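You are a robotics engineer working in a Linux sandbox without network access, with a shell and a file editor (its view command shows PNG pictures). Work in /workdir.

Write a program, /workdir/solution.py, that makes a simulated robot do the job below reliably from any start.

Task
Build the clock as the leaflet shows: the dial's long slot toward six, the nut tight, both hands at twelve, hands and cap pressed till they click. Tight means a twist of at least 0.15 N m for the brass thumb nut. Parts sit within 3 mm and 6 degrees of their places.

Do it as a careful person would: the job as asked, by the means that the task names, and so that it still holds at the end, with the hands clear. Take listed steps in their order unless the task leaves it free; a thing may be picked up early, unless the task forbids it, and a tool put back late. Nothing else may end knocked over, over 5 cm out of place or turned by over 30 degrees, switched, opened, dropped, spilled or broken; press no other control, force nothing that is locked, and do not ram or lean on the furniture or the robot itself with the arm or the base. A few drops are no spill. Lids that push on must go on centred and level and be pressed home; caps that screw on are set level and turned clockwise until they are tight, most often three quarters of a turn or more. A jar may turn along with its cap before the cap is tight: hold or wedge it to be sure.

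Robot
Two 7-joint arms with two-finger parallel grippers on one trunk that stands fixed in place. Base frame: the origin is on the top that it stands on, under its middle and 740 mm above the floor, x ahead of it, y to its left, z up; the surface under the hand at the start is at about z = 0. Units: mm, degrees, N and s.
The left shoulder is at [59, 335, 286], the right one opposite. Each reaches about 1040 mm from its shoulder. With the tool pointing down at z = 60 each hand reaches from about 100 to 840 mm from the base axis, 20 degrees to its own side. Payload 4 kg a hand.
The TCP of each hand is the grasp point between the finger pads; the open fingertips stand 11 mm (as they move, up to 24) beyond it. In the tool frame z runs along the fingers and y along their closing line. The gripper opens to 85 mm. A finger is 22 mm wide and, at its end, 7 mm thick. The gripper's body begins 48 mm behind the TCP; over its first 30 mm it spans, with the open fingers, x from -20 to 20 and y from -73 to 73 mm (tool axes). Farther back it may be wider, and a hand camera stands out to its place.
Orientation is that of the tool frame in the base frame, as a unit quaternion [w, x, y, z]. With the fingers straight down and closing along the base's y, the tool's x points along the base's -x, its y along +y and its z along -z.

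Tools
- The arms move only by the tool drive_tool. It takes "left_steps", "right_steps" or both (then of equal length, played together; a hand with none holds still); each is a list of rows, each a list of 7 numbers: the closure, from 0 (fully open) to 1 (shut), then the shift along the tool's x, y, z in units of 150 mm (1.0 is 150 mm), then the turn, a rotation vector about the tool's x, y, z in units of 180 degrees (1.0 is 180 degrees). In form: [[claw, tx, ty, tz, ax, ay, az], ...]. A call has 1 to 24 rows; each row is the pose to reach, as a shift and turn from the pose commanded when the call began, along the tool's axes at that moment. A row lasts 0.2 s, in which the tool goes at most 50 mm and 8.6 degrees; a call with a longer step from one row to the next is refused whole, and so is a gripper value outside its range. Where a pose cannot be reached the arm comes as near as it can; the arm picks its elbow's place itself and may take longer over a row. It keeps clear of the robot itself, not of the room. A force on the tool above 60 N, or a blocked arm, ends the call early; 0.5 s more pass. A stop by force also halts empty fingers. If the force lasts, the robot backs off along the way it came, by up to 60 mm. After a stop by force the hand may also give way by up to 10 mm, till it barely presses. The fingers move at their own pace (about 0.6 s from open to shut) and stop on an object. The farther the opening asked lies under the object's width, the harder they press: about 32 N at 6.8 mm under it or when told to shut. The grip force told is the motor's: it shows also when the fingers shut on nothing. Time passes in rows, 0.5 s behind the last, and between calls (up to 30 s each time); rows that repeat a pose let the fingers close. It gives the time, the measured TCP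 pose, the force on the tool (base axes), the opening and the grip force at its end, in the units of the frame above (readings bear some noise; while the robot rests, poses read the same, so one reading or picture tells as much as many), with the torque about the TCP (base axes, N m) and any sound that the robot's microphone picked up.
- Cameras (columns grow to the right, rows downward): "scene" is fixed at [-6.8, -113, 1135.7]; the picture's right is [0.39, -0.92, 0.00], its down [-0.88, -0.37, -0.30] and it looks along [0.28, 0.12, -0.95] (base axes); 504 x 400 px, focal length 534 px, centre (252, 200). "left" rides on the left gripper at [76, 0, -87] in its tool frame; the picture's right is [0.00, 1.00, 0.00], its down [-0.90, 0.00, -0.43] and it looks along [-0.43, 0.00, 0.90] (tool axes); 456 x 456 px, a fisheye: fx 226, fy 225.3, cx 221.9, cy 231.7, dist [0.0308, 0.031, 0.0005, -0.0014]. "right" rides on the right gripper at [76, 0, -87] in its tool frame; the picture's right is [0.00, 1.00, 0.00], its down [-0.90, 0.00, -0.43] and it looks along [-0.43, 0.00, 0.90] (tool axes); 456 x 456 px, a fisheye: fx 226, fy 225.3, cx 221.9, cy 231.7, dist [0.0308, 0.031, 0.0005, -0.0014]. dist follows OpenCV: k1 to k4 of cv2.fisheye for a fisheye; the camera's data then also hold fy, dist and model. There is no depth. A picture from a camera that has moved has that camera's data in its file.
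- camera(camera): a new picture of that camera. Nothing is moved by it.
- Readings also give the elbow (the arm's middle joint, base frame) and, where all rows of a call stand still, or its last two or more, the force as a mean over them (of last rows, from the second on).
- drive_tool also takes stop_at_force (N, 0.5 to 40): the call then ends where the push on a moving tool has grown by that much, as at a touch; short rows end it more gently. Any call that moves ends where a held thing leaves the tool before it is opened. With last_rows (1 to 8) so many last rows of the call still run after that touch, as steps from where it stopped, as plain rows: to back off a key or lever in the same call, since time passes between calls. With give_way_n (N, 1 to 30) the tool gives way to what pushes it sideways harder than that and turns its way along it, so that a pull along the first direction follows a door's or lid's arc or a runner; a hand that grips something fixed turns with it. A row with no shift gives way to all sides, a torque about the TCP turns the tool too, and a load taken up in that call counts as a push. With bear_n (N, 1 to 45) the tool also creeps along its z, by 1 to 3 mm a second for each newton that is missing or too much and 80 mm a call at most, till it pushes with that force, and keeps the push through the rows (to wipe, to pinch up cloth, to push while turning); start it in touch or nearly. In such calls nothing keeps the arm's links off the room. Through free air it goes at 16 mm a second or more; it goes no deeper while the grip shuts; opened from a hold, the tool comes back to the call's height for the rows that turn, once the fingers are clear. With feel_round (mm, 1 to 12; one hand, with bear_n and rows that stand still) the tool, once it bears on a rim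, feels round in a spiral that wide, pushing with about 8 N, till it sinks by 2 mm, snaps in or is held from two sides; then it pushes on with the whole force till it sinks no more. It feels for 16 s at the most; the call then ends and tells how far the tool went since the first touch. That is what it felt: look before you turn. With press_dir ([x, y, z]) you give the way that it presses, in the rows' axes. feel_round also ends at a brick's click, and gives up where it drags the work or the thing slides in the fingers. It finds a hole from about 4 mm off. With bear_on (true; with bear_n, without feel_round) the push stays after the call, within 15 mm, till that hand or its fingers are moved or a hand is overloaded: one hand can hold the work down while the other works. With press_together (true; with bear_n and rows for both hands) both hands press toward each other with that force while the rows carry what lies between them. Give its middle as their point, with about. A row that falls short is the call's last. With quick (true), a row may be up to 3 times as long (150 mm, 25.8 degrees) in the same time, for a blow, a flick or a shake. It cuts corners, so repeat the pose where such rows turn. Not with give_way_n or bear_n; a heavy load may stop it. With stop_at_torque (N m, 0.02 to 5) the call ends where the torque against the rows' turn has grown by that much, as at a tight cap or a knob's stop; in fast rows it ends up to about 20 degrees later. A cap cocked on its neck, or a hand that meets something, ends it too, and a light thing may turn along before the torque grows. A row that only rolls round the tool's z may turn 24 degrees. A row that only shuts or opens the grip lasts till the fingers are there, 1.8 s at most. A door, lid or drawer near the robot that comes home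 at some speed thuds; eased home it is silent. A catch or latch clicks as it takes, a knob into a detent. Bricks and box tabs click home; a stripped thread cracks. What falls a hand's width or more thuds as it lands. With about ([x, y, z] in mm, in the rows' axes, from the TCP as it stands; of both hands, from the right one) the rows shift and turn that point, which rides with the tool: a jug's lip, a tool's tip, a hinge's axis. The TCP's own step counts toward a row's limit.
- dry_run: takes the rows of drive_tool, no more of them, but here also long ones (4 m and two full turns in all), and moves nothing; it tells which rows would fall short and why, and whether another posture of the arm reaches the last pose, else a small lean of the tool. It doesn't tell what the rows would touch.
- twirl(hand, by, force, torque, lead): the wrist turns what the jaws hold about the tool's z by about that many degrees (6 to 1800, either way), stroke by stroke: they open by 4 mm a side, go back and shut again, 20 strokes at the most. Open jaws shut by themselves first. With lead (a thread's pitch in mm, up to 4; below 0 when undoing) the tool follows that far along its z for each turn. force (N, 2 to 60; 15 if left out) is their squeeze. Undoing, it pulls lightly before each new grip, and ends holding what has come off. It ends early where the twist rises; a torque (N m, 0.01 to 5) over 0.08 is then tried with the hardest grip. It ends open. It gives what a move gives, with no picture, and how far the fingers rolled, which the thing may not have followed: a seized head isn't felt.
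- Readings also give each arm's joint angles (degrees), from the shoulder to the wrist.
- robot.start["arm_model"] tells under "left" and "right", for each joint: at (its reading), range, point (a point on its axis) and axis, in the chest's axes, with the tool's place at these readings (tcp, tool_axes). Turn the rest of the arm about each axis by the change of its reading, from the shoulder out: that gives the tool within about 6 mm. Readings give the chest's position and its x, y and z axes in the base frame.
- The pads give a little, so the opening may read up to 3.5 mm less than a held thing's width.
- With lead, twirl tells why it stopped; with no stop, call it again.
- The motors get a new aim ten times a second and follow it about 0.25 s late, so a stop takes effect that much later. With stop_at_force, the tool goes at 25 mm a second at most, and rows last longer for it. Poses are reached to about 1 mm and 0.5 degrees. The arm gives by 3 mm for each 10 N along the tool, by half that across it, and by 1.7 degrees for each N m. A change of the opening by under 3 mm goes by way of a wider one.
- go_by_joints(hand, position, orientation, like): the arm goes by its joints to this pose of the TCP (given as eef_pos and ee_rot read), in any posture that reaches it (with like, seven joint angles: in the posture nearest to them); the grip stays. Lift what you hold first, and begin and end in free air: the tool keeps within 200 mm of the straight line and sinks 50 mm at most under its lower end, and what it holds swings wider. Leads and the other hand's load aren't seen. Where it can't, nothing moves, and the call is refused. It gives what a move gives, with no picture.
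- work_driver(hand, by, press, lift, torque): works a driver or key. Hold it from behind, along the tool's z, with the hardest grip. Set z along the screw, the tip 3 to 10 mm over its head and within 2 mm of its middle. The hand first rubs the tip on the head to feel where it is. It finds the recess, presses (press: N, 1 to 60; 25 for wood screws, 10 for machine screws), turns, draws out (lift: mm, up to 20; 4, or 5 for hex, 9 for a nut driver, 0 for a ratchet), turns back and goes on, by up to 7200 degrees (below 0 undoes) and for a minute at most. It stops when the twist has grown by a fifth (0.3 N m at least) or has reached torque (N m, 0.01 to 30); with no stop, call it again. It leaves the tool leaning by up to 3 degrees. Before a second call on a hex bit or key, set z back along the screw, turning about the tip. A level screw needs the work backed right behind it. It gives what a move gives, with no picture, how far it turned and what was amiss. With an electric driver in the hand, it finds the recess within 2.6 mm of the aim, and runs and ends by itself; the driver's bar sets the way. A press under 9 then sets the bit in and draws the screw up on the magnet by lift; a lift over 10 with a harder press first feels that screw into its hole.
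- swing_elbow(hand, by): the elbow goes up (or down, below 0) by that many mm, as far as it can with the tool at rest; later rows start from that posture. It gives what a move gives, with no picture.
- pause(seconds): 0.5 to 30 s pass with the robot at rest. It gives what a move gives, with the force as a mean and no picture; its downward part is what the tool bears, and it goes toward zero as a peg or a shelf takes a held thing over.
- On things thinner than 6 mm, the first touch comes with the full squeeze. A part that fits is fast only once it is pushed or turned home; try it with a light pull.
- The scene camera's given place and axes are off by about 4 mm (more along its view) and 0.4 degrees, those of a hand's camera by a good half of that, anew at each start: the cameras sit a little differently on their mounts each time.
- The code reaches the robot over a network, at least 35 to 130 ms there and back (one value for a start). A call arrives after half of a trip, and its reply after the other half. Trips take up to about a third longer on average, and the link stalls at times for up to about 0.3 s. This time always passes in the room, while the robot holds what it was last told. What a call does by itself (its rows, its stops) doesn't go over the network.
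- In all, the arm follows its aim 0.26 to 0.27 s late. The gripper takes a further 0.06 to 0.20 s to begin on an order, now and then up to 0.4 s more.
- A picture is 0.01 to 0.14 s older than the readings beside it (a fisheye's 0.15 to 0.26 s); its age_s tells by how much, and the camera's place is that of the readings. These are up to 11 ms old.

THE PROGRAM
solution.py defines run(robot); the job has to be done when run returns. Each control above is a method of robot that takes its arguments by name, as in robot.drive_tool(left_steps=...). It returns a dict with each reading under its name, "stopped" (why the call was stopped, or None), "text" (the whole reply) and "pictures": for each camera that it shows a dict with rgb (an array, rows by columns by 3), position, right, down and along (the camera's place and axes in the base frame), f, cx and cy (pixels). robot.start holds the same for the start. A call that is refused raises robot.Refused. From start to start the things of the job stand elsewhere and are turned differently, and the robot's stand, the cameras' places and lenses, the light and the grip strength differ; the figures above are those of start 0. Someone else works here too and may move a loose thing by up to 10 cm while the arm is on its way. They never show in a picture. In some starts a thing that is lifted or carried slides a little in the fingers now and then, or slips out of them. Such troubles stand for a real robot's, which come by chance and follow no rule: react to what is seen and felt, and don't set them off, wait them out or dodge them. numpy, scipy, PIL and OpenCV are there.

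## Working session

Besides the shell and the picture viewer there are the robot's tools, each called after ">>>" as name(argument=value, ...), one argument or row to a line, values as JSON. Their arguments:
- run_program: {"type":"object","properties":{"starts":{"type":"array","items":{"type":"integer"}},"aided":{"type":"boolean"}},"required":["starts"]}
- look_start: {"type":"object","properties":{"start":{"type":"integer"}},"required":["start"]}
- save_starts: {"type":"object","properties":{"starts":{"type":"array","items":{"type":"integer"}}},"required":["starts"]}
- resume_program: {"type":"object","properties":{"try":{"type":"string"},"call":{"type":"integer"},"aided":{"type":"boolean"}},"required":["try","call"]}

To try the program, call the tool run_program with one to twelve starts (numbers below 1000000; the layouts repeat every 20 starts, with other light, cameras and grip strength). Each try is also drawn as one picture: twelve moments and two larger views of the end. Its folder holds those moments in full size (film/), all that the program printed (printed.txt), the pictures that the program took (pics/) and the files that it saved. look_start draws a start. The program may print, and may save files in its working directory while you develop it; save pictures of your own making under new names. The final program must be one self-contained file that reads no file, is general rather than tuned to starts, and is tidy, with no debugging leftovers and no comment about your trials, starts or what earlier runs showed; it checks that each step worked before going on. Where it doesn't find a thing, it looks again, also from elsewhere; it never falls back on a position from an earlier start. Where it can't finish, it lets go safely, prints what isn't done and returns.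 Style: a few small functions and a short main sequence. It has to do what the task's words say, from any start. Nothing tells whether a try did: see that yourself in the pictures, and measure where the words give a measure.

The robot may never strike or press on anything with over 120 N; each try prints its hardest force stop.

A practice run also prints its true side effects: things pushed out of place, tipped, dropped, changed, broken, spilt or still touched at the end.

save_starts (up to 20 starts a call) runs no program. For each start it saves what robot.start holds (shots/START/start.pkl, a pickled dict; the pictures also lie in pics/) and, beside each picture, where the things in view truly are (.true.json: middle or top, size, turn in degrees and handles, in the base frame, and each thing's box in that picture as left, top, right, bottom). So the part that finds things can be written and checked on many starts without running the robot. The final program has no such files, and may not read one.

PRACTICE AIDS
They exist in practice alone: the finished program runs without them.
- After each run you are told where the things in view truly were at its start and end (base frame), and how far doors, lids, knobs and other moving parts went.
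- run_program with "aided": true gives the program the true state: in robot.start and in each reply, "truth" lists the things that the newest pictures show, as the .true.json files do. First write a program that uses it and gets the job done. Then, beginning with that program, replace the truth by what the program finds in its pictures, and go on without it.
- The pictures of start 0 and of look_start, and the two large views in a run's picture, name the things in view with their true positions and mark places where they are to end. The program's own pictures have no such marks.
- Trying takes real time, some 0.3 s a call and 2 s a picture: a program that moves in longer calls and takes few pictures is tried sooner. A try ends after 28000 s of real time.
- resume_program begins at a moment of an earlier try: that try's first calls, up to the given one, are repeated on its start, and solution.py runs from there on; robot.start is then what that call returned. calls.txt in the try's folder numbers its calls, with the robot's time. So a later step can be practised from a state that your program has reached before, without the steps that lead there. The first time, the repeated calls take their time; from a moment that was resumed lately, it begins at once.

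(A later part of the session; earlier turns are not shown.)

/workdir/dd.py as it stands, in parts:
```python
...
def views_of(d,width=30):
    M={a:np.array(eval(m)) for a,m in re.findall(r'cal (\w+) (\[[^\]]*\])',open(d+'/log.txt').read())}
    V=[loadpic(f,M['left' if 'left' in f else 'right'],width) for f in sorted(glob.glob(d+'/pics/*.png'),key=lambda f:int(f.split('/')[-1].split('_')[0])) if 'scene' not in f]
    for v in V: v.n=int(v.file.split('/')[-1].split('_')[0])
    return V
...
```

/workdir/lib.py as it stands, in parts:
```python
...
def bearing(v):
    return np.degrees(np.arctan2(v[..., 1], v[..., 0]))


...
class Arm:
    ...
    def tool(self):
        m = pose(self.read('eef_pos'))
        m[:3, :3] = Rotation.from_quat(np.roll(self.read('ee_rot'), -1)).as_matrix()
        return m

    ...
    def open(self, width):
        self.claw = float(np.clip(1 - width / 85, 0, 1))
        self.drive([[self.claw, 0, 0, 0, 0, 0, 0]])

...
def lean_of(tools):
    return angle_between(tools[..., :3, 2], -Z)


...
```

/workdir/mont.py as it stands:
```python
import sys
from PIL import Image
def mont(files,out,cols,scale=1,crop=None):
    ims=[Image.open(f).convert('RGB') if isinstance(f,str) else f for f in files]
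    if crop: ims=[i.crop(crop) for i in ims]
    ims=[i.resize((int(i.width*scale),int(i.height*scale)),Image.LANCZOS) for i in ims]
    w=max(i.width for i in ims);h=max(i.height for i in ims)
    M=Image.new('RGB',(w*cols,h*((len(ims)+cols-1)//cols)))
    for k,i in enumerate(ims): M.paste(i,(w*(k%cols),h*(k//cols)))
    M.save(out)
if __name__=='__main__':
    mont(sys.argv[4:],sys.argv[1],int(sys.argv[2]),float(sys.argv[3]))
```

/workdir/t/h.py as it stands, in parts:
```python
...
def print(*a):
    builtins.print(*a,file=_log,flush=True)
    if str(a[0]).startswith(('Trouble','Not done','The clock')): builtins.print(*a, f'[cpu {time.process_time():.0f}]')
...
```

View /workdir/runs/033_start20/film.png

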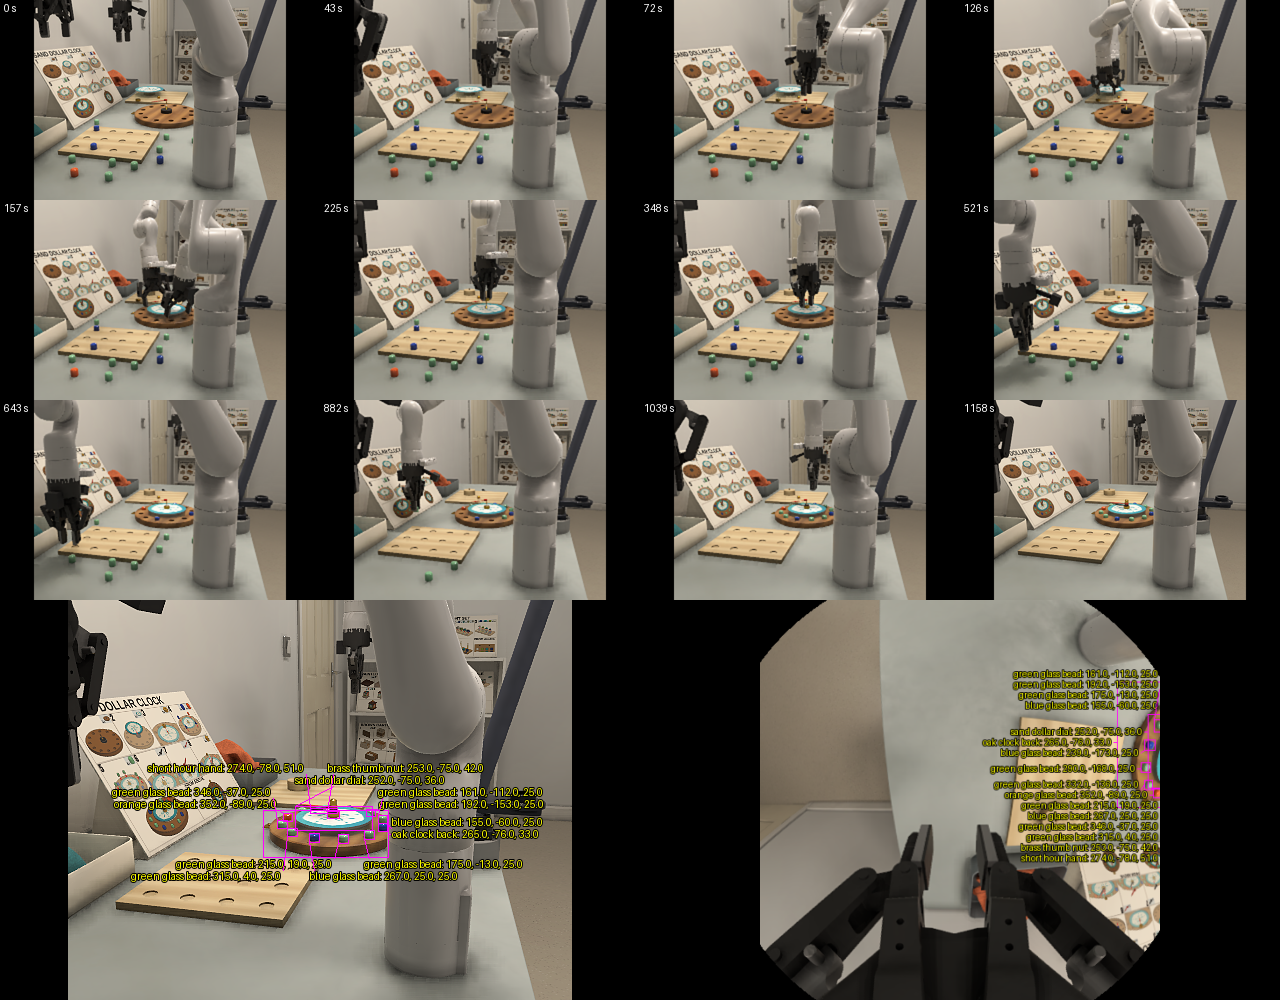

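```bash
cd /workdir && cat > lg.sh <<'EOF'
#!/bin/bash
# compact log
grep -v -E '^   (back|squeeze|width|twirl|spot|held dial)|^    press|~ drive_tool None stopped in row' $1/log.txt | sed -E 's/np.float64//g; s/array//g; s/ +/ /g' | cut -c1-${2:-170}
EOF
chmod +x lg.sh; ./lg.sh runs/033_start26 | grep -v -E 'socket|held (green|blue|orange)'
```

```text
 cal right [-0.04, -0.11, -0.47, -0.49, 0.32, 0.02] [ 251.6 -129.3] 0.3 0.92 0.53
 cal left [1.06, 0.26, -1.34, -0.58, 0.05, 0.0] [ 250.8 -129.9] 0.2 0.73 0.49
== done finding the parts 76.5
 dial [ 314.4 -444.5 35.9] 0.5 0.6 0.69
 cradle [([105., 15.]), ([285., 15.])] 20.0
 lower [0. 0.] -1.1 (([-1.6, 2.3]), ([-2.5, 3.3, -1.9])) (([ 1.2, -1. ]), ([ 4.2, -2.9, -0.8]))
 dial [ 251.2 -131.1 34.6] 22.3 0.2 0.8
== done the dial on the shaft 172.6
 dial [ 250.4 -131.6 33.9] 22.2 0.2 0.83
 spin -23.1 -0.21992811019852354 [0. 1.2 1.8]
 spun [-1.1 0.5 4.1] [0.1 0. 0.1]
 dial [ 250.6 -131.3 34. ] -0.5 0.3 0.8
== done the long slot toward six 197.9
 saw nut right [ 371. -289. 10.] (([ 369.6, -290.6, 7.7]), (44.0)) [(0.0, 0.41, 0.69), (44.0, 0.57, 0.77), (17.0, 0.45, 0.73), (25.0, 0.51, 0.73)]
 pick left lean 21.0 yaw 63.0 cost 11.0
Trouble: the nut is not in the fingers.
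 on shaft nut [ 2.5 -0.7 51.7] -0.0 0.29 -0.04
 saw nut right [ 368. -221. 10.] (([ 369.1, -220.7, -0.8]), (0.0)) [(0.0, 0.82, 0.79), (2.0, 0.82, 0.87), (7.0, 0.79, 0.86), (26.0, 0.59, 0.85)]
 pick left lean 0.0 yaw -15.0 cost 4.6
 held nut [ 0.1 0.3 -0. ] [-0. -0. -0.] 0.88
 lower [0. 0.] 0.6 (([ 0.1, -0. ]), ([ 0.5, -0.1, -1.8]))
 on shaft nut [-0.4 0. 45.3] -0.0 0.87 0.74
== done the nut on the thread 399.2
 on shaft nut [-0.4 -0.2 44.9] 0.0 0.83 0.72
 ~ twirl None the twist at the wrist rose to the torque asked for
 on shaft nut [-0.3 0.1 37.3] -0.0 0.9 0.55
 dial [ 249.8 -131.5 34.1] -0.8 0.3 0.87
== done the nut tight 594.5
 saw orange bead left [ 97. 170. 10.] (([ 96.4, 170.6, 1.7]), (0.0)) [(0.0, 0.81, 0.88), (177.0, 0.83, 0.84), (5.0, 0.82, 0.79), (2.0, 0.77, 0.75)]
 pick right lean 0.0 yaw 120.0 cost 0.0
 lower [0. 0.] 7.0 (([3.1, 3.1]), ([0. , 0.2, 0.4]))
 lower [1.2 0. ] 0.9 (([0.9, 0.4]), ([-1.1, -0.2, -0.2]))
== done the orange bead at 12 640.6
 saw blue bead right [310. 26. 10.] (([310.3, 26.2, -0.6]), (0.0)) [(0.0, 0.86, 0.8), (179.0, 0.84, 0.79), (27.0, 0.46, 0.79), (51.0, 0.7, 0.74)]
 pick left lean 0.0 yaw 60.0 cost 0.1
 lower [0. 0.] 0.1 (([ 0.7, -0.8]), ([0.3, 0.4, 0. ]))
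== done the blue bead at 3 683.3
 saw blue bead right [124. 126. 10.] (([125.6, 127.7, -0.4]), (0.0)) [(0.0, 0.6, 0.7), (17.0, 0.59, 0.71), (172.0, 0.62, 0.69), (53.0, 0.68, 0.67)]
 pick right lean 12.0 yaw -180.0 cost 9.8
 lower [0. 0.] 0.5 (([ 0.3, -1.1]), ([ 0. , 1.4, -0.2]))
== done the blue bead at 6 723.3
 saw blue bead left [ 95. -143. 10.] (([ 92.7, -143.8, 0.6]), (0.0)) [(0.0, 0.99, 0.84)]
 pick left lean 0.0 yaw 90.0 cost 0.7
Trouble: the left hand cannot get there.
 down left [210. 20. 1.5] tilt 0.0 lean 0.0
 saw blue bead left [210. 19. 10.] (([209.5, 19.8, 0.2]), (0.0)) [(0.0, 0.9, 0.83)]
 pick left lean 0.0 yaw -45.0 cost 0.6
 lower [0. 0.] 0.0 (([-0.1, 0.9]), ([-0.5, -0.5, 0.1]))
== done the blue bead at 9 868.2
REFUSED 1 it found no way there; nothing moved [ 85. 43. 1. 90. -1. 47. -144.] [ 120. 41. 38. 95. -30. 55. -151.]
REFUSED 3 it found no way there; nothing moved [ 85. 43. 1. 90. -1. 47. -144.] [ 120. 41. 38. 95. -30. 55. -151.]
 saw green bead right [ 82. 104. 10.] (([ 83.1, 102.2, -0.8]), (0.0)) [(0.0, 0.91, 0.79)]
 pick right lean 0.0 yaw -165.0 cost 0.0
 lower [0. 0.] -0.6 (([ 0.5, -0.6]), ([-0.1, 0. , 0.5]))
== done the green bead at 1 921.5
 saw green bead right [77. 52. 10.] (([75.9, 52.3, -0.1]), (0.0)) [(0.0, 0.62, 0.81), (176.0, 0.71, 0.8), (15.0, 0.56, 0.72), (67.0, 0.53, 0.7)]
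 pick right lean 24.0 yaw -150.0 cost 8.1
Trouble: the right hand cannot get there.
 down right [190. 20. 1.5] tilt 0.0 lean 24.0
 saw green bead left [-23. 224. 10.] (([-27. , 223.9, 0.2]), (0.0)) [(0.0, 0.88, 0.69)]
 pick right lean 0.0 yaw 135.0 cost 4.7
 lower [0. 0.] 6.5 (([1.8, 4. ]), ([ 0.1, -0.1, 1.1]))
 lower [1.2 0. ] -0.3 (([ 1.3, -0.2]), ([-1.6, 0.6, 1.5]))
== done the green bead at 2 1101.9
REFUSED 1 it found no way there; nothing moved [ 81. 53. 94. 138. -62. 66. -142.] [118. 41. 38. 86. -27. 63. -94.]
REFUSED 3 it found no way there; nothing moved [ 81. 53. 94. 138. -62. 66. -142.] [118. 41. 38. 86. -27. 63. -94.]
 saw green bead right [ 89. 223. 10.] (([ 88.6, 221.5, 0.2]), (0.0)) [(0.0, 0.82, 0.7), (180.0, 0.84, 0.7), (83.0, 0.6, 0.69), (100.0, 0.55, 0.68)]
REFUSED 1 it found no way there; nothing moved [93. 40. -0. 98. 0. 43. 6.] [ 74. 39. 0. 63. -23. 85. -70.]
 pick right lean 24.0 yaw 180.0 cost 8.5
 lower [0. 0.] 0.3 (([-0.9, -0.3]), ([-0.7, -2. , 0.9]))
== done the green bead at 4 1152.5
 saw green bead left [179. 223. 10.] (([171.5, 222. , 10.3]), (0.0)) [(0.0, 0.72, 0.72), (179.0, 0.7, 0.76), (9.0, 0.68, 0.73), (1.0, 0.7, 0.71)]
 pick right lean 24.0 yaw 150.0 cost 8.4
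 lower [0. 0.] -0.7 (([-0.7, -0.4]), ([-0.8, -0.4, 0.4]))
== done the green bead at 5 1212.7
 saw green bead left [168. 298. 10.] (([168.9, 298.6, 1.2]), (0.0)) [(0.0, 0.79, 0.73), (178.0, 0.78, 0.73), (14.0, 0.6, 0.71), (84.0, 0.41, 0.67)]
 pick right lean 12.0 yaw 165.0 cost 5.7
 lower [0. 0.] -0.8 (([-0. , 0.4]), ([0.7, 0.3, 0.1]))
== done the green bead at 7 1257.9
 saw green bead right [189. 19. 10.] (([188.1, 20.2, -1.2]), (0.0)) [(0.0, 0.81, 0.8), (178.0, 0.82, 0.8), (55.0, 0.58, 0.76), (47.0, 0.66, 0.76)]
 pick right lean 0.0 yaw 75.0 cost 0.0
 lower [0. 0.] -0.2 (([0.7, 0.2]), ([-0.6, 0.4, 0.2]))
== done the green bead at 8 1292.1
 saw green bead left [345. 293. 10.] (([346.2, 291.9, 1.1]), (0.0)) [(0.0, 0.89, 0.74)]
 pick left lean 0.0 yaw 15.0 cost 0.0
 lower [0. 0.] -0.1 (([ 1.3, -0.3]), ([-0.9, 0.9, -0.4]))
== done the green bead at 10 1326.4
 saw green bead left [395. 154. 10.] (([395.7, 151.8, 0.3]), (0.0)) [(0.0, 0.88, 0.71)]
 pick left lean 0.0 yaw -0.0 cost 3.0
 lower [0. 0.] 0.1 (([0.1, 0.2]), ([ 0.8, -0.2, 0.5]))
== done the green bead at 11 1378.3
 saw hour hand right [ 140. -562. 10.] (([ 120.3, -550.2, 0.3]), (0.0)) [(0.0, 0.93, 0.75)]
 pick right lean 12.0 yaw 72.0 cost 14.8
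 held hour hand [ 0.9 -0.8 -0.1] [-0. 0. -0.4] 0.95
 lower [0. 0.] -0.3 (([-0.3, -0.6]), ([-0.3, 0.8, 0.3]))
 ~ drive_tool snap None
 on shaft hour hand [-0.4 -0.2 47.8] -0.1 0.83 0.67
== done the hour hand 1462.2
 saw minute hand right [ 261. -319. 10.] (([ 238.5, -311.9, 11.1]), (0.0)) [(0.0, 0.88, 0.91)]
 pick left lean 0.0 yaw 140.0 cost 0.3
 held minute hand [-0.2 0.6 -0. ] [-0. 0. -0.1] 0.92
 lower [0. 0.] 3.9 (([-0.4, -0.1]), ([-0.6, 0.3, 0.6]))
 lower [0.8 0. ] 4.2 (([1.1, 0.3]), ([-0.7, 0.6, 1. ]))
 lower [0.4 0.7] 3.9 (([1.7, 0.6]), ([-0.3, 0.5, 0.8]))
 lower [-0.4 0.7] 4.2 (([-0.4, 1.7]), ([0. , 0.1, 0.2]))
 lower [-0.8 0. ] -0.4 (([-0.7, 0.2]), ([-0.6, 0.2, 0.9]))
 ~ drive_tool snap None
 on shaft minute hand [-0.2 -0.1 54.8] 0.2 0.92 0.76
== done the minute hand 1551.1
 saw cap right [ 200. -367. 10.] (([ 203.2, -364.6, 11.4]), (0.0)) [(0.0, 0.9, 0.88)]
 pick right lean 24.0 yaw -15.0 cost 7.7
 held cap [ 1. -3.2 0.7] [-0. -0. -0.] 0.46
 lower [0. 0.] 3.2 (([-0.5, 0.1]), ([-0.8, -0.5, -0.1]))
 lower [0.8 0. ] 3.3 (([1.2, 0.1]), ([-0.3, -0.1, -0.3]))
 lower [0.4 0.7] 3.3 (([1. , 0.7]), ([-0.5, 0.1, 0.8]))
 lower [-0.4 0.7] 3.3 (([-1.1, 0.9]), ([0.7, 0.2, 1.3]))
 lower [-0.8 0. ] 3.3 (([-0.6, 0.2]), ([0.5, 0.2, 0.9]))
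 lower [-0.4 -0.7] 3.4 (([-0.3, -0.5]), ([ 0.1, -0.6, 1.1]))
 lower [ 0.4 -0.7] 3.3 (([ 0.1, -0.1]), ([0.7, 0.5, 0.7]))
 lower [1.6 0. ] 3.2 (([0.8, 0.1]), ([ 0.8, -0.6, 0.4]))
 lower [1.4 0.8] 3.4 (([0.5, 1.4]), ([-0.2, 0.5, -0.7]))
 lower [0.8 1.4] 3.2 (([0.3, 1.6]), ([0.1, 0.1, 0.6]))
 lower [0. 1.6] 3.3 (([-0.5, 1.9]), ([-0.2, 0.2, 0.9]))
 lower [-0.8 1.4] 3.5 (([-0.6, 1.9]), ([0.5, 0.3, 1.1]))
 lower [-1.4 0.8] 3.3 (([-1.9, 0.4]), ([ 0.8, -0.4, -0.2]))
 lower [-1.6 0. ] 3.3 (([-1.4, 0.2]), ([-0.1, 0.2, -0.3]))
 lower [-1.4 -0.8] 3.2 (([-1.9, -0.4]), ([-0.3, -0.5, 1. ]))
 lower [-0.8 -1.4] 3.4 (([-1.1, -0.9]), ([-0.4, 0.7, 1.4]))
 lower [-0. -1.6] 3.3 (([-0.8, -1. ]), ([-0.4, 1.3, -0.6]))
 lower [ 0.8 -1.4] 3.4 (([ 0.3, -1.1]), ([-0.1, -0.6, 0.8]))
 lower [ 1.4 -0.8] 3.3 (([ 1.4, -1.6]), ([-1. , 0.7, 0.4]))
 lower [0. 0.] 3.2 (([-0.4, -0.2]), ([ 0.2, -0.7, 0.3]))
 lower [1.1 0. ] 3.2 (([0.8, 0.3]), ([-0.4, -0.7, -0.1]))
 lower [0.7 0.9] 3.4 (([0.3, 0.6]), ([-0.5, 0.2, 0.8]))
 lower [-0.2 1.1] 3.3 (([-0.3, 1.5]), ([ 0.5, -0.2, 0.3]))
 lower [-1. 0.5] 3.3 (([-0.8, 1.4]), ([-0.8, -0.2, 0.9]))
 lower [-1. -0.5] 3.3 (([-0.8, 0.3]), ([-0.1, 0.2, 0. ]))
 lower [-0.2 -1.1] 3.3 (([ 0. , -0.9]), ([-1.2, 0.4, -0.5]))
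 lower [ 0.7 -0.9] 3.4 (([ 1.3, -0.9]), ([-0.1, 1.1, 0.2]))
 lower [2.4 0. ] 3.1 (([ 2.9, -0.4]), ([-0.7, 0.4, 0.7]))
 lower [2.2 0.9] 3.4 (([2.8, 1.4]), ([-0.4, 0.7, 1.3]))
 lower [1.7 1.7] 3.4 (([1.5, 1.3]), ([0.3, 0.1, 1.2]))
 lower [0.9 2.2] 3.2 (([1.4, 2.5]), ([-0.1, 0.3, 0.3]))
 lower [0. 2.4] 3.3 (([1.1, 2.7]), ([0. , 0.7, 0.1]))
 lower [-0.9 2.2] 3.4 (([-1.1, 2.1]), ([ 0.5, -1. , 0.4]))
 lower [-1.7 1.7] 3.0 (([-1.3, 2.2]), ([-0.7, -1.1, 1. ]))
 lower [-2.2 0.9] 3.3 (([-2.7, 0.8]), ([0.4, 0.3, 0.9]))
 lower [-2.4 0. ] 3.3 (([-2.2, -0.4]), ([ 0.3, -0.8, 1.1]))
 lower [-2.2 -0.9] 3.5 (([-2.4, -1. ]), ([-0.4, 0.7, 0.9]))
 lower [-1.7 -1.7] 3.4 (([-1.7, -1.3]), ([-0.9, -0.7, 0.5]))
 lower [-0.9 -2.2] 3.3 (([-1. , -2.1]), ([0.5, 0.6, 1.3]))
 lower [-0. -2.4] 3.5 (([ 0.7, -2. ]), ([-0.2, 0. , 1.4]))
 lower [ 0.9 -2.2] 3.4 (([ 0.3, -2.6]), ([-0.8, 0.6, 0.7]))
 lower [ 1.7 -1.7] 3.4 (([ 1.9, -1.7]), ([-0.4, 0.1, 0.6]))
 lower [ 2.2 -0.9] 3.6 (([ 1.6, -0.9]), ([-0.4, -0.5, 0.1]))
Trouble: the cap does not go over its shaft.
 down right [370. -0. 1.5] tilt 0.0 lean 24.0
 on shaft cap [-0.3 -0.4 54.3] 0.0 0.63 0.36
 saw cap left [365. -3. 10.] (([367.8, -3.2, 0. ]), (0.0)) [(0.0, 0.94, 0.78)]
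 pick left lean 0.0 yaw 0.0 cost 1.0
 held cap [ 0.2 0.7 -0. ] [0. 0. 0.] 1.0
 lower [0. 0.] 0.2 (([0.1, 0.8]), ([-1.1, -0.2, 0. ]))
 ~ drive_tool snap None
 on shaft cap [-0.9 1.9 57.4] 0.0 0.62 0.57
Trouble: the cap is not on the shaft.
 on shaft cap [-0. -0. 61.7] 0.0 0.82 0.55
 on shaft cap [-0.1 0. 62.7] -0.0 0.76 0.55
== done the cap 1918.2
The clock is built.
```

View /workdir/runs/033_start26/film.png

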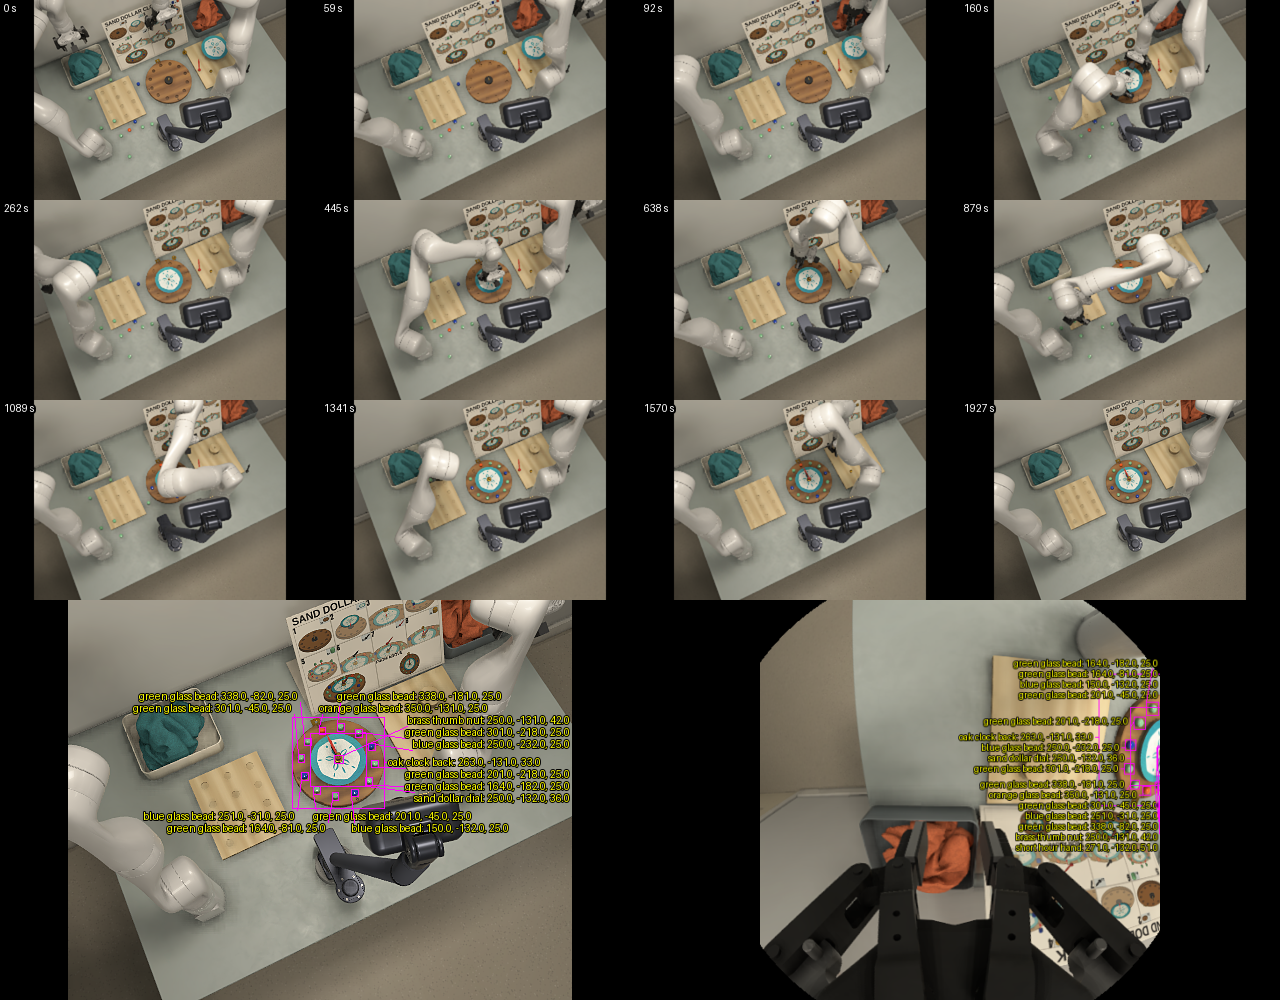

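```bash
cd /workdir && ls runs/033_start26/ runs/033_start26/film; python3 -c "
from dd import *
fs=sorted(glob.glob('runs/033_start26/film/*'))
ims=[Image.open(f).convert('RGB') for f in fs]; print([i.size for i in ims])
mont([i.crop((i.width*6//10,0,i.width,i.height*4//10)).resize((300,240)) for i in ims[:12]],'v/a.png',4)"; head -c 1500 runs/033_start26/calls.txt
```

```text
runs/033_start26/:
calls.txt
film
film.png
log.txt
pics
printed.txt
solution.py

runs/033_start26/film:
00_0s.png
01_59s.png
02_92s.png
03_160s.png
04_262s.png
05_445s.png
06_638s.png
07_879s.png
08_1089s.png
09_1341s.png
10_1570s.png
11_1927s.png
[(640, 400), (640, 400), (640, 400), (640, 400), (640, 400), (640, 400), (640, 400), (640, 400), (640, 400), (640, 400), (640, 400), (640, 400)]
1 2.9 s go_by_joints
2 4.2 s drive_tool
3 9.5 s go_by_joints
4 9.5 s camera
5 13.4 s go_by_joints
6 13.5 s camera
7 16.7 s go_by_joints
8 16.8 s camera
9 20.3 s go_by_joints
10 20.4 s camera
11 23.4 s go_by_joints
12 24.6 s drive_tool
13 26.3 s drive_tool
14 26.3 s camera
15 28.9 s drive_tool
16 29.0 s camera
17 32.3 s go_by_joints
18 32.4 s camera
19 37.4 s go_by_joints
20 37.5 s camera
21 41.5 s drive_tool
22 42.4 s drive_tool
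23 42.5 s camera
24 43.8 s drive_tool
25 43.8 s camera
26 45.6 s drive_tool
27 45.7 s camera
28 47.3 s drive_tool
29 49.2 s drive_tool
30 49.3 s camera
31 51.2 s drive_tool
32 51.3 s camera
33 53.2 s drive_tool
34 53.3 s camera
35 58.6 s go_by_joints
36 64.0 s go_by_joints
37 65.1 s drive_tool
38 66.6 s drive_tool
39 66.7 s camera
40 67.7 s drive_tool
41 67.7 s camera
42 69.2 s drive_tool
43 69.3 s camera
44 70.1 s drive_tool
45 71.8 s drive_tool
46 71.8 s camera
47 74.6 s drive_tool
48 74.7 s camera
49 76.5 s drive_tool
50 76.5 s camera
51 80.6 s drive_tool
52 85.7 s go_by_joints
53 88.2 s drive_tool
54 88.3 s camera
55 91.8 s go_by_joints
56 91.9 s camera
57 95.6 s drive_tool
58 97.2 s drive_tool
59 108.4 s go_by_joints
60 109.6 s drive_tool
61 110.8 s drive_tool
62 117.8 s go_by_joints
63 119.4 s drive_tool
64 121.9 s drive_tool
65 124.7 s drive_tool
66 125.7 s drive_tool
67 126.5 s drive_tool
68 127.3 s drive_tool
69 128.1 s drive_tool
70 128.9 s drive_tool
71 129.7 s drive_tool
72 130.5 s drive_tool
73 131.3 s drive_tool
74 132.1 s drive_tool
75 
```

View /workdir/v/a.png

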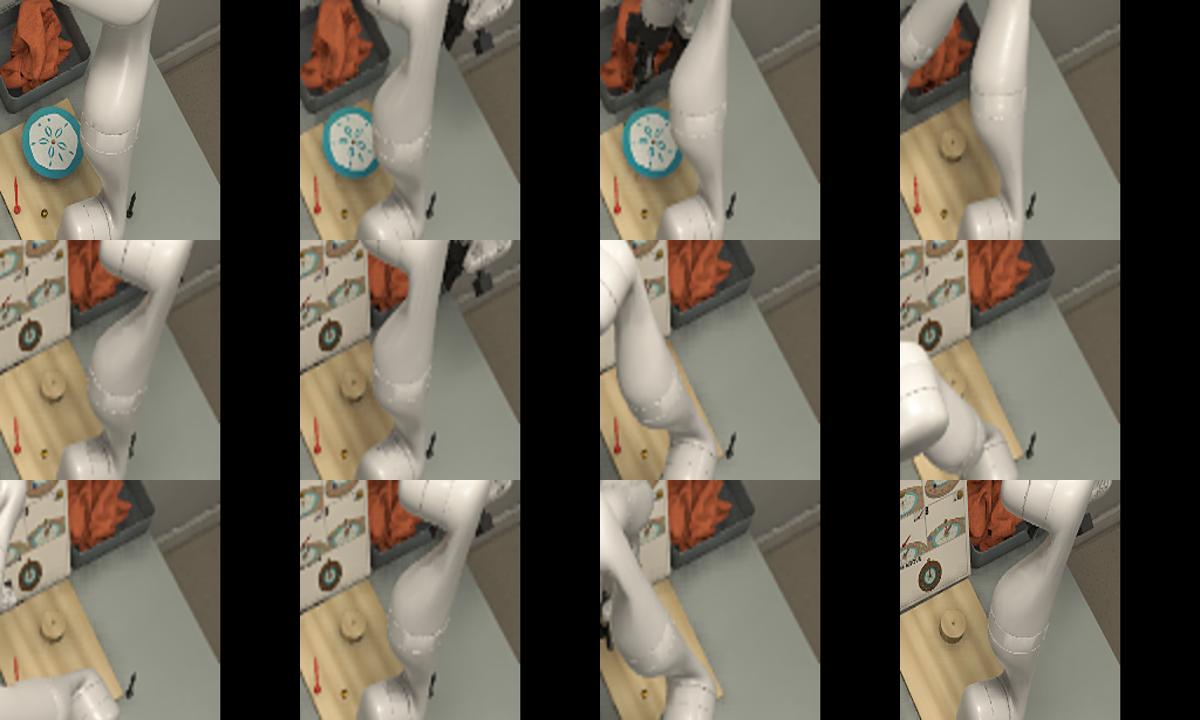

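```bash
cd /workdir && awk '$2>160 && $2<265' runs/033_start26/calls.txt | tr '\n' ';' ; echo; ls runs/033_start26/pics | grep png | sed -n 25,50p | tr '\n' ' '; python3 -c "
from dd import *
V=views_of('runs/033_start26')
for v in V[24:40]: print(v.n,v.file.split('_')[-1],v.tool[:3,3].round(),lean_of(v.tool).round(),bearing(-v.tool[:3,0]).round())
fs=sorted(glob.glob('runs/033_start26/film/*'))
mont([Image.open(f).convert('RGB') for f in fs[3:5]],'v/a.png',2)"
```

```text
92 161.1 s drive_tool;93 162.7 s drive_tool;94 165.8 s go_by_joints;95 168.4 s go_by_joints;96 168.5 s camera;97 170.3 s drive_tool;98 170.3 s camera;99 172.6 s drive_tool;100 172.7 s camera;101 176.3 s drive_tool;102 176.4 s camera;103 178.2 s drive_tool;104 178.3 s camera;105 181.7 s drive_tool;106 183.5 s go_by_joints;107 184.3 s drive_tool;108 186.3 s drive_tool;109 189.8 s drive_tool;110 190.6 s drive_tool;111 191.9 s drive_tool;112 193.5 s drive_tool;113 194.8 s drive_tool;114 195.9 s go_by_joints;115 196.0 s camera;116 197.9 s drive_tool;117 197.9 s camera;118 201.7 s drive_tool;119 206.0 s go_by_joints;120 207.2 s drive_tool;121 209.8 s go_by_joints;122 210.8 s drive_tool;123 210.9 s camera;124 212.2 s drive_tool;125 218.3 s go_by_joints;126 219.3 s drive_tool;127 219.4 s camera;128 224.8 s drive_tool;129 228.3 s go_by_joints;130 233.8 s go_by_joints;131 235.5 s drive_tool;132 236.7 s drive_tool;133 238.2 s drive_tool;134 241.2 s drive_tool;135 242.4 s drive_tool;136 243.4 s drive_tool;137 244.4 s drive_tool;138 246.8 s drive_tool;139 247.8 s drive_tool;140 249.2 s drive_tool;141 257.0 s go_by_joints;142 257.8 s drive_tool;143 257.8 s camera;144 262.4 s go_by_joints;145 262.5 s camera;
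070_right.png 1001_right.png 1003_right.png 1005_right.png 1007_right.png 1011_left.png 1013_left.png 1015_left.png 1017_left.png 1029_left.png 103_left.png 1044_left.png 1046_left.png 104_right.png 1052_left.png 1054_left.png 1056_left.png 1058_left.png 1063_right.png 1065_right.png 1069_right.png 1071_right.png 1075_left.png 1077_left.png 1079_left.png 1081_left.png 103 left.png [205. -65.  84.] 15.0 125.0
104 right.png [ 297. -193.   85.] 15.0 -55.0
119 left.png [226. -56. 201.] 0.0 120.0
121 left.png [275. -47. 139.] 0.0 120.0
123 left.png [175. -59. 124.] 12.0 80.0
125 left.png [178. -81. 138.] 0.0 100.0
128 left.png [293. -33. 123.] 12.0 120.0
140 left.png [ 336. -112.  140.] 0.0 60.0
142 left.png [236. -35. 129.] 12.0 41.0
149 right.png [ 375. -377.   71.] 0.0 -40.0
154 right.png [ 334. -234.   70.] 0.0 -160.0
172 left.png [130. 513. 221.] 0.0 120.0
175 left.png [364. 382. 220.] 0.0 140.0
177 left.png [181. 111. 214.] 12.0 20.0
179 left.png [390.  73. 221.] 0.0 80.0
185 right.png [ 182. -516.  220.] 0.0 20.0
```

View /workdir/v/a.png

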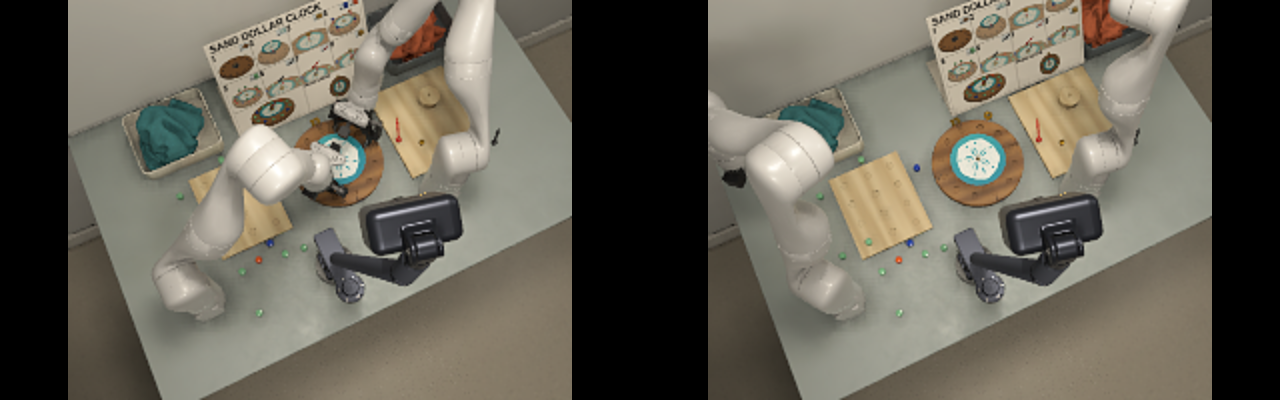

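```bash
cd /workdir && awk '$2>723 && $2<800' runs/033_start26/calls.txt | tr '\n' ';' | sed 's/ s / /g; s/drive_tool/d/g; s/go_by_joints/G/g; s/camera/c/g'; echo;  awk '$2>921 && $2<1000' runs/033_start26/calls.txt | tr '\n' ';' | sed 's/ s / /g; s/drive_tool/d/g; s/go_by_joints/G/g; s/camera/c/g'; echo; ./lg.sh runs/033_start28 | grep -v -E 'socket|held (green|blue|orange)' | sed -n '8,60p'
```

```text
304 723.3 d;305 723.4 c;306 724.2 d;307 727.8 G;308 732.5 G;309 734.1 d;310 734.1 c;311 735.9 d;312 740.6 G;313 741.8 d;314 741.9 c;315 744.1 d;316 745.6 G;317 747.2 d;318 748.5 d;319 750.1 d;320 753.1 d;321 754.1 d;322 755.7 d;323 756.7 d;324 758.7 d;325 761.7 G;326 762.5 d;327 764.5 d;328 767.3 d;329 768.3 d;330 770.3 d;331 771.6 d;332 772.5 d;333 777.4 G;334 777.5 c;335 780.7 d;336 780.8 c;337 784.7 G;338 784.8 c;339 787.4 d;340 787.5 c;341 788.5 d;342 792.4 G;343 793.7 d;344 797.4 G;345 797.4 c;
414 921.5 d;415 921.5 c;416 922.9 d;417 925.2 G;418 926.2 d;419 926.3 c;420 928.3 d;421 932.5 G;422 934.3 d;423 934.4 c;424 936.5 d;425 939.2 G;426 940.2 d;427 941.5 d;428 943.0 d;429 945.8 d;430 947.0 d;431 948.6 d;432 949.6 d;433 951.6 d;434 954.3 d;435 956.3 d;436 958.9 d;437 959.9 d;438 962.1 d;439 964.5 d;440 968.4 G;441 969.8 d;442 974.8 G;443 974.9 c;444 978.8 G;445 978.8 c;446 983.3 G;447 983.4 c;448 987.8 G;449 987.8 c;450 989.0 d;451 992.5 G;452 993.9 d;453 998.3 G;454 998.3 c;
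== done the dial on the shaft 176.2
 dial [ 249.1 -142.9 34.5] 18.8 0.9 0.6
 spin -23.7 -0.3198205215306871 [-0.1 0.4 2.3]
 spun [-0.6 -0.5 3.7] [ 0.1 0. -0. ]
 dial [ 248.1 -143.3 33.6] -4.1 0.3 0.74
== done the long slot toward six 202.5
 saw nut right [ 307. -345. 10.] (([ 307.5, -353. , 12.1]), (0.0)) [(0.0, 0.84, 0.85), (5.0, 0.87, 0.85), (3.0, 0.85, 0.84), (5.0, 0.89, 0.84)]
Trouble: the nut cannot be grasped where it lies.
 on shaft nut [-1.9 3. 48.4] 0.0 0.29 -0.0
 saw nut right [ 309. -354. 10.] (([ 308.1, -353.5, 12. ]), (0.0)) [(0.0, 0.91, 0.86)]
 pick right lean 15.0 yaw -15.0 cost 3.7
 down right [370. -20. 1.5] tilt 0.0 lean 15.0
 saw nut right [370. -20. 6.] (([372.6, -20.1, 0.1]), (0.0)) [(0.0, 0.92, 0.83)]
 pick left lean 0.0 yaw 15.0 cost 1.7
 held nut [ 0.4 0.4 -0. ] [ 0. -0. -0.] 0.9
 lower [0. 0.] 0.3 (([ 0.1, -0.1]), ([ 0.4, 0. , -0.6]))
 on shaft nut [-0.3 0.1 44.4] -0.0 0.88 0.7
== done the nut on the thread 414.5
 on shaft nut [-0.6 -0.2 43.5] -0.0 0.75 0.67
 ~ twirl None the twist at the wrist rose to the torque asked for
 on shaft nut [-0.3 -0.1 38.5] -0.0 0.96 0.55
 dial [ 248.1 -141.9 33.9] -3.9 0.3 0.67
== done the nut tight 611.6
 saw orange bead left [240. 284. 10.] (([237.1, 275.9, 9.6]), (92.0)) [(0.0, 0.41, 0.74), (92.0, 0.7, 0.82), (76.0, 0.74, 0.82), (73.0, 0.78, 0.81)]
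 ends [0.87, 0.77] [(0.0), (0.0)]
 pick left lean 49.0 yaw -103.0 cost 8.5
 down left [370. -0. 4.] tilt 0.0 lean 45.0
 saw orange bead left [370. 0. 13.] (([369.5, 3.3, 0.2]), (0.0)) [(0.0, 0.96, 0.82)]
 pick left lean 0.0 yaw -150.0 cost 3.6
 lower [0. 0.] -0.2 (([0.9, 0. ]), ([-0.4, 0.6, -0.1]))
== done the orange bead at 12 706.9
 saw blue bead left [179. 337. 10.] (([177.9, 338. , 0.3]), (0.0)) [(0.0, 0.97, 0.81)]
REFUSED 1 it found no way there; nothing moved [ 6. 17. 70. 105. -17. 70. 29.] [ 70. 46. -0. 51. -23. 74. 70.]
REFUSED 3 it found no way there; nothing moved [ 6. 17. 70. 105. -17. 70. 29.] [ 70. 46. -0. 51. -23. 74. 70.]
 pick right lean 24.0 yaw 150.0 cost 8.7
Trouble: the right hand cannot get there.
 down right [370. -0. 1.5] tilt 0.0 lean 24.0
 saw blue bead left [368. -2. 10.] (([368.5, -0.4, -0.5]), (0.0)) [(0.0, 0.98, 0.84)]
 pick left lean 0.0 yaw 150.0 cost 3.6
 lower [0. 0.] -0.7 (([-0.6, 0. ]), ([-0.3, 0.3, -0.4]))
== done the blue bead at 3 874.8
 saw blue bead left [201. 19. 10.] (([203.7, 30.2, 9. ]), (93.0)) [(0.0, 0.44, 0.63), (93.0, 0.86, 0.79), (84.0, 0.8, 0.78), (66.0, 0.74, 0.74)]
 ends [0.91, 0.74] [(0.0), (0.0)]
REFUSED 1 it found no way there; nothing moved [ 59. 34. -1. 112. -20. 36. -84.] [ 103. 57. 46. 81. -8. 94. -137.]
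REFUSED 3 it found no way there; nothing moved [ 59. 34. -1. 112. -20. 36. -84.] [ 103. 57. 46. 81. -8. 94. -137.]
 pick left lean 48.0 yaw -100.0 cost 12.5
REFUSED 1 it found no way there; nothing moved [ 99. 62. 36. 83. -8. 86. -143.] [ 79. 32. -0. 135. 98. 42. 18.]
 down left [350. 0. 1.5] tilt 0.0 lean 45.0
 saw blue bead left [350. 0. 11.] (([349.8, 0.8, 0.5]), (0.0)) [(0.0, 0.68, 0.82), (27.0, 0.59, 0.82), (180.0, 0.67, 0.8), (52.0, 0.69, 0.79)]
 pick left lean 0.0 yaw 135.0 cost 0.0
 lower [0. 0.] 0.2 (([ 0.4, -0.4]), ([ 0. , 0. , -0.4]))
== done the blue bead at 6 970.4
 saw blue bead left [405. 249. 10.] (([397.5, 252.8, 7.3]), (90.0)) [(0.0, 0.49, 0.62), (90.0, 0.68, 0.68), (93.0, 0.68, 0.66), (66.0, 0.62, 0.66)]
```

```bash
cd /workdir && ./lg.sh runs/033_start35 | grep -v -E 'socket|held (green|blue|orange)' | sed -n '4,32p'; echo; ./lg.sh runs/033_start37 | grep -A14 'done the green bead at 11'; echo; ./lg.sh runs/033_start22 | grep -B4 -A6 -E 'Trouble|ends'; echo;  ./lg.sh runs/033_start21 | grep -B3 -A3 -E 'Trouble|ends'
```

```text
 dial [ 412.8 -545.5 35.1] 0.1 0.6 0.74
 cradle [([105., 37.]), ([285., 15.])] -0.007977977158020622
 lower [0. 0.] 0.2 (([-1. , 2.3]), ([-2.2, 4.2, -0.2])) (([ 1. , -1.7]), ([ 1.1, -4.4, -0.9]))
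 dial [ 352. -230.3 33.8] 1.1 0.4 0.86
== done the dial on the shaft 164.8
 dial [ 351.8 -230.3 32.9] 0.8 0.2 0.89
== done the long slot toward six 170.7
 saw nut right [ 400. -393. 10.] (([ 399.6, -393.5, 9.2]), (52.0)) [(0.0, 0.34, 0.74), (52.0, 0.91, 0.83), (15.0, 0.51, 0.76), (15.0, 0.54, 0.76)]
 pick right lean 27.0 yaw -91.0 cost 7.3
 down right [370. 260. 1.5] tilt 0.0 lean 25.0
 saw nut left [370. 260. 6.] (([370.2, 259.9, -0.5]), (0.0)) [(0.0, 0.89, 0.73)]
 pick left lean 0.0 yaw -15.0 cost 0.0
 held nut [ 0.3 0.8 -0. ] [-0. -0. 0.] 0.64
 lower [0. 0.] 0.2 (([ 0.1, -0.5]), ([-0.5, 0.7, -0.1]))
 on shaft nut [-0.1 -0.4 46. ] -0.0 0.86 0.6
== done the nut on the thread 332.4
 on shaft nut [ 0.2 0.7 44.5] 0.0 0.66 0.57
 ~ twirl None the twist at the wrist rose to the torque asked for
 on shaft nut [ 0.3 -0.2 38. ] 0.0 0.95 0.51
 dial [ 352.5 -230.3 33.4] 0.9 0.7 0.83
== done the nut tight 530.1
 saw orange bead left [513. -42. 10.] (([504.7, -37.7, 8.1]), (91.0)) [(0.0, 0.29, 0.7), (91.0, 0.96, 0.81), (88.0, 0.69, 0.76), (103.0, 0.46, 0.74)]
 ends [0.96, 0.82] [(1.0), (2.0)]
Trouble: the orange bead cannot be grasped where it lies.
 saw orange bead right [511. -39. 10.] (([520. , -44.2, 8.3]), (88.0)) [(0.0, 0.52, 0.77), (88.0, 0.95, 0.85), (93.0, 0.94, 0.83), (48.0, 0.64, 0.78)]
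 ends [0.78, 0.97] [(1.0), (1.0)]
Trouble: the orange bead cannot be grasped where it lies.
 saw orange bead right [514. -42. 10.] (([503.4, -38.7, 9.5]), (96.0)) [(0.0, 0.37, 0.67), (96.0, 0.83, 0.82), (86.0, 0.78, 0.81), (23.0, 0.42, 0.74)]
 ends [0.72, 0.69] [(0.0), (1.0)]

== done the green bead at 11 1097.3
 saw hour hand right [ 203. -539. 10.] (([ 186.9, -539. , 1.3]), (0.0)) [(0.0, 0.94, 0.64)]
 pick right lean 12.0 yaw 164.0 cost 4.1
 held hour hand [-2.4 -0.7 0.7] [ 0.4 -0. 0.6] 0.91
 lower [0. 0.] 12.0 (([-0.2, -0.2]), ([ 0.6, -0.9, -0.2]))
 lower [0.8 0. ] 1.6 (([ 1.1, -0.2]), ([-0.3, -0.9, 0.5]))
 lower [0.4 0.7] 3.5 (([0.4, 0.7]), ([ 0.4, -0.3, 0. ]))
 lower [-0.4 0.7] 3.5 (([0. , 0.3]), ([ 0.9, -1.2, 1.2]))
 lower [-0.8 0. ] 3.5 (([-0.9, 0.1]), ([ 0.9, -0.4, -0.5]))
 lower [-0.4 -0.7] 3.7 (([-0.8, -0. ]), ([-0.3, 1. , 0. ]))
 lower [ 0.4 -0.7] 0.1 (([ 0.1, -0.2]), ([0.8, 0.8, 0.6]))
 ~ drive_tool snap None
 on shaft hour hand [ 0. 0. 46.6] 0.4 0.76 0.7
== done the hour hand 1197.0
 saw minute hand right [ 216. -342. 10.] (([ 190.6, -355.8, 7.4]), (88.0)) [(0.0, 0.35, 0.54), (88.0, 0.81, 0.71), (73.0, 0.79, 0.64), (32.0, 0.46, 0.6)]

 lower [-0.6 1. ] -0.5 (([-0.8, 1.9]), ([-0.2, 0.1, -0.2]))
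 socket 6 [1. 1.] 0.82
== done the blue bead at 6 651.0
 saw blue bead right [189. 77. 10.] (([184.9, 69.8, 8.4]), (90.0)) [(0.0, 0.52, 0.74), (56.0, 0.75, 0.79), (53.0, 0.82, 0.77), (90.0, 0.86, 0.76)]
 ends [0.76, 0.97] [(0.0), (1.0)]
 pick left lean 36.0 yaw 83.0 cost 6.6
 down left [190. 60. 1.5] tilt 0.0 lean 55.0
 saw blue bead left [190. 60. 11.] (([191.2, 60.8, 0.8]), (0.0)) [(0.0, 0.99, 0.83)]
 pick left lean 0.0 yaw 45.0 cost 0.0
 held blue bead [-0.5 -0. 0. ] [ 0. -0. 0.] 1.0
 lower [0. 0.] 0.3 (([0.1, 0.3]), ([-0.2, 0.3, -0.2]))
--
 saw green bead left [239. 330. 10.] (([239.7, 331.2, 0.6]), (0.0)) [(0.0, 0.94, 0.75)]
REFUSED 1 it found no way there; nothing moved [ 7. 17. 71. 105. -17. 70. -51.] [ 75. 65. 0. 6. -0. 109. 15.]
REFUSED 3 it found no way there; nothing moved [ 7. 17. 71. 105. -17. 70. -51.] [ 75. 65. 0. 6. -0. 109. 15.]
 pick right lean 0.0 yaw 105.0 cost 0.1
Trouble: the right hand cannot get there.
 down right [190. 60. 1.5] tilt 0.0 lean 0.0
 socket 5 [-2. -3.] 0.44
 socket 5 [3. 2.] 0.36
 socket 5 [-4. 5.] 0.28
 saw green bead right [192. 60. 10.] (([189.7, 60.1, 0.2]), (0.0)) [(0.0, 0.86, 0.81), (180.0, 0.8, 0.81), (52.0, 0.62, 0.74), (53.0, 0.65, 0.74)]
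 pick right lean 0.0 yaw -120.0 cost 0.6

REFUSED 1 it found no way there; nothing moved [45. 47. 13. 39. -1. 95. 63.] [ 74. 65. -0. 6. -0. 109. -14.]
REFUSED 3 it found no way there; nothing moved [45. 47. 13. 39. -1. 95. 63.] [ 74. 65. -0. 6. -0. 109. -14.]
 pick right lean 0.0 yaw 150.0 cost 0.0
Trouble: the green bead is not in the fingers.
 socket 1 [-4. 1.] 0.39
 socket 1 [5. 3.] 0.35
 socket 1 [ 1. -5.] 0.35
--
== done the green bead at 2 796.4
 saw green bead right [227. 144. 10.] (([226.8, 144. , -0. ]), (0.0)) [(0.0, 0.82, 0.73), (177.0, 0.85, 0.72), (5.0, 0.8, 0.7), (56.0, 0.6, 0.68)]
 pick right lean 12.0 yaw -150.0 cost 3.8
Trouble: the fingers met something beside the green bead.
 socket 4 [-3. 3.] 0.34
 socket 4 [ 4. -2.] 0.35
 socket 4 [-1. -8.] 0.34
```

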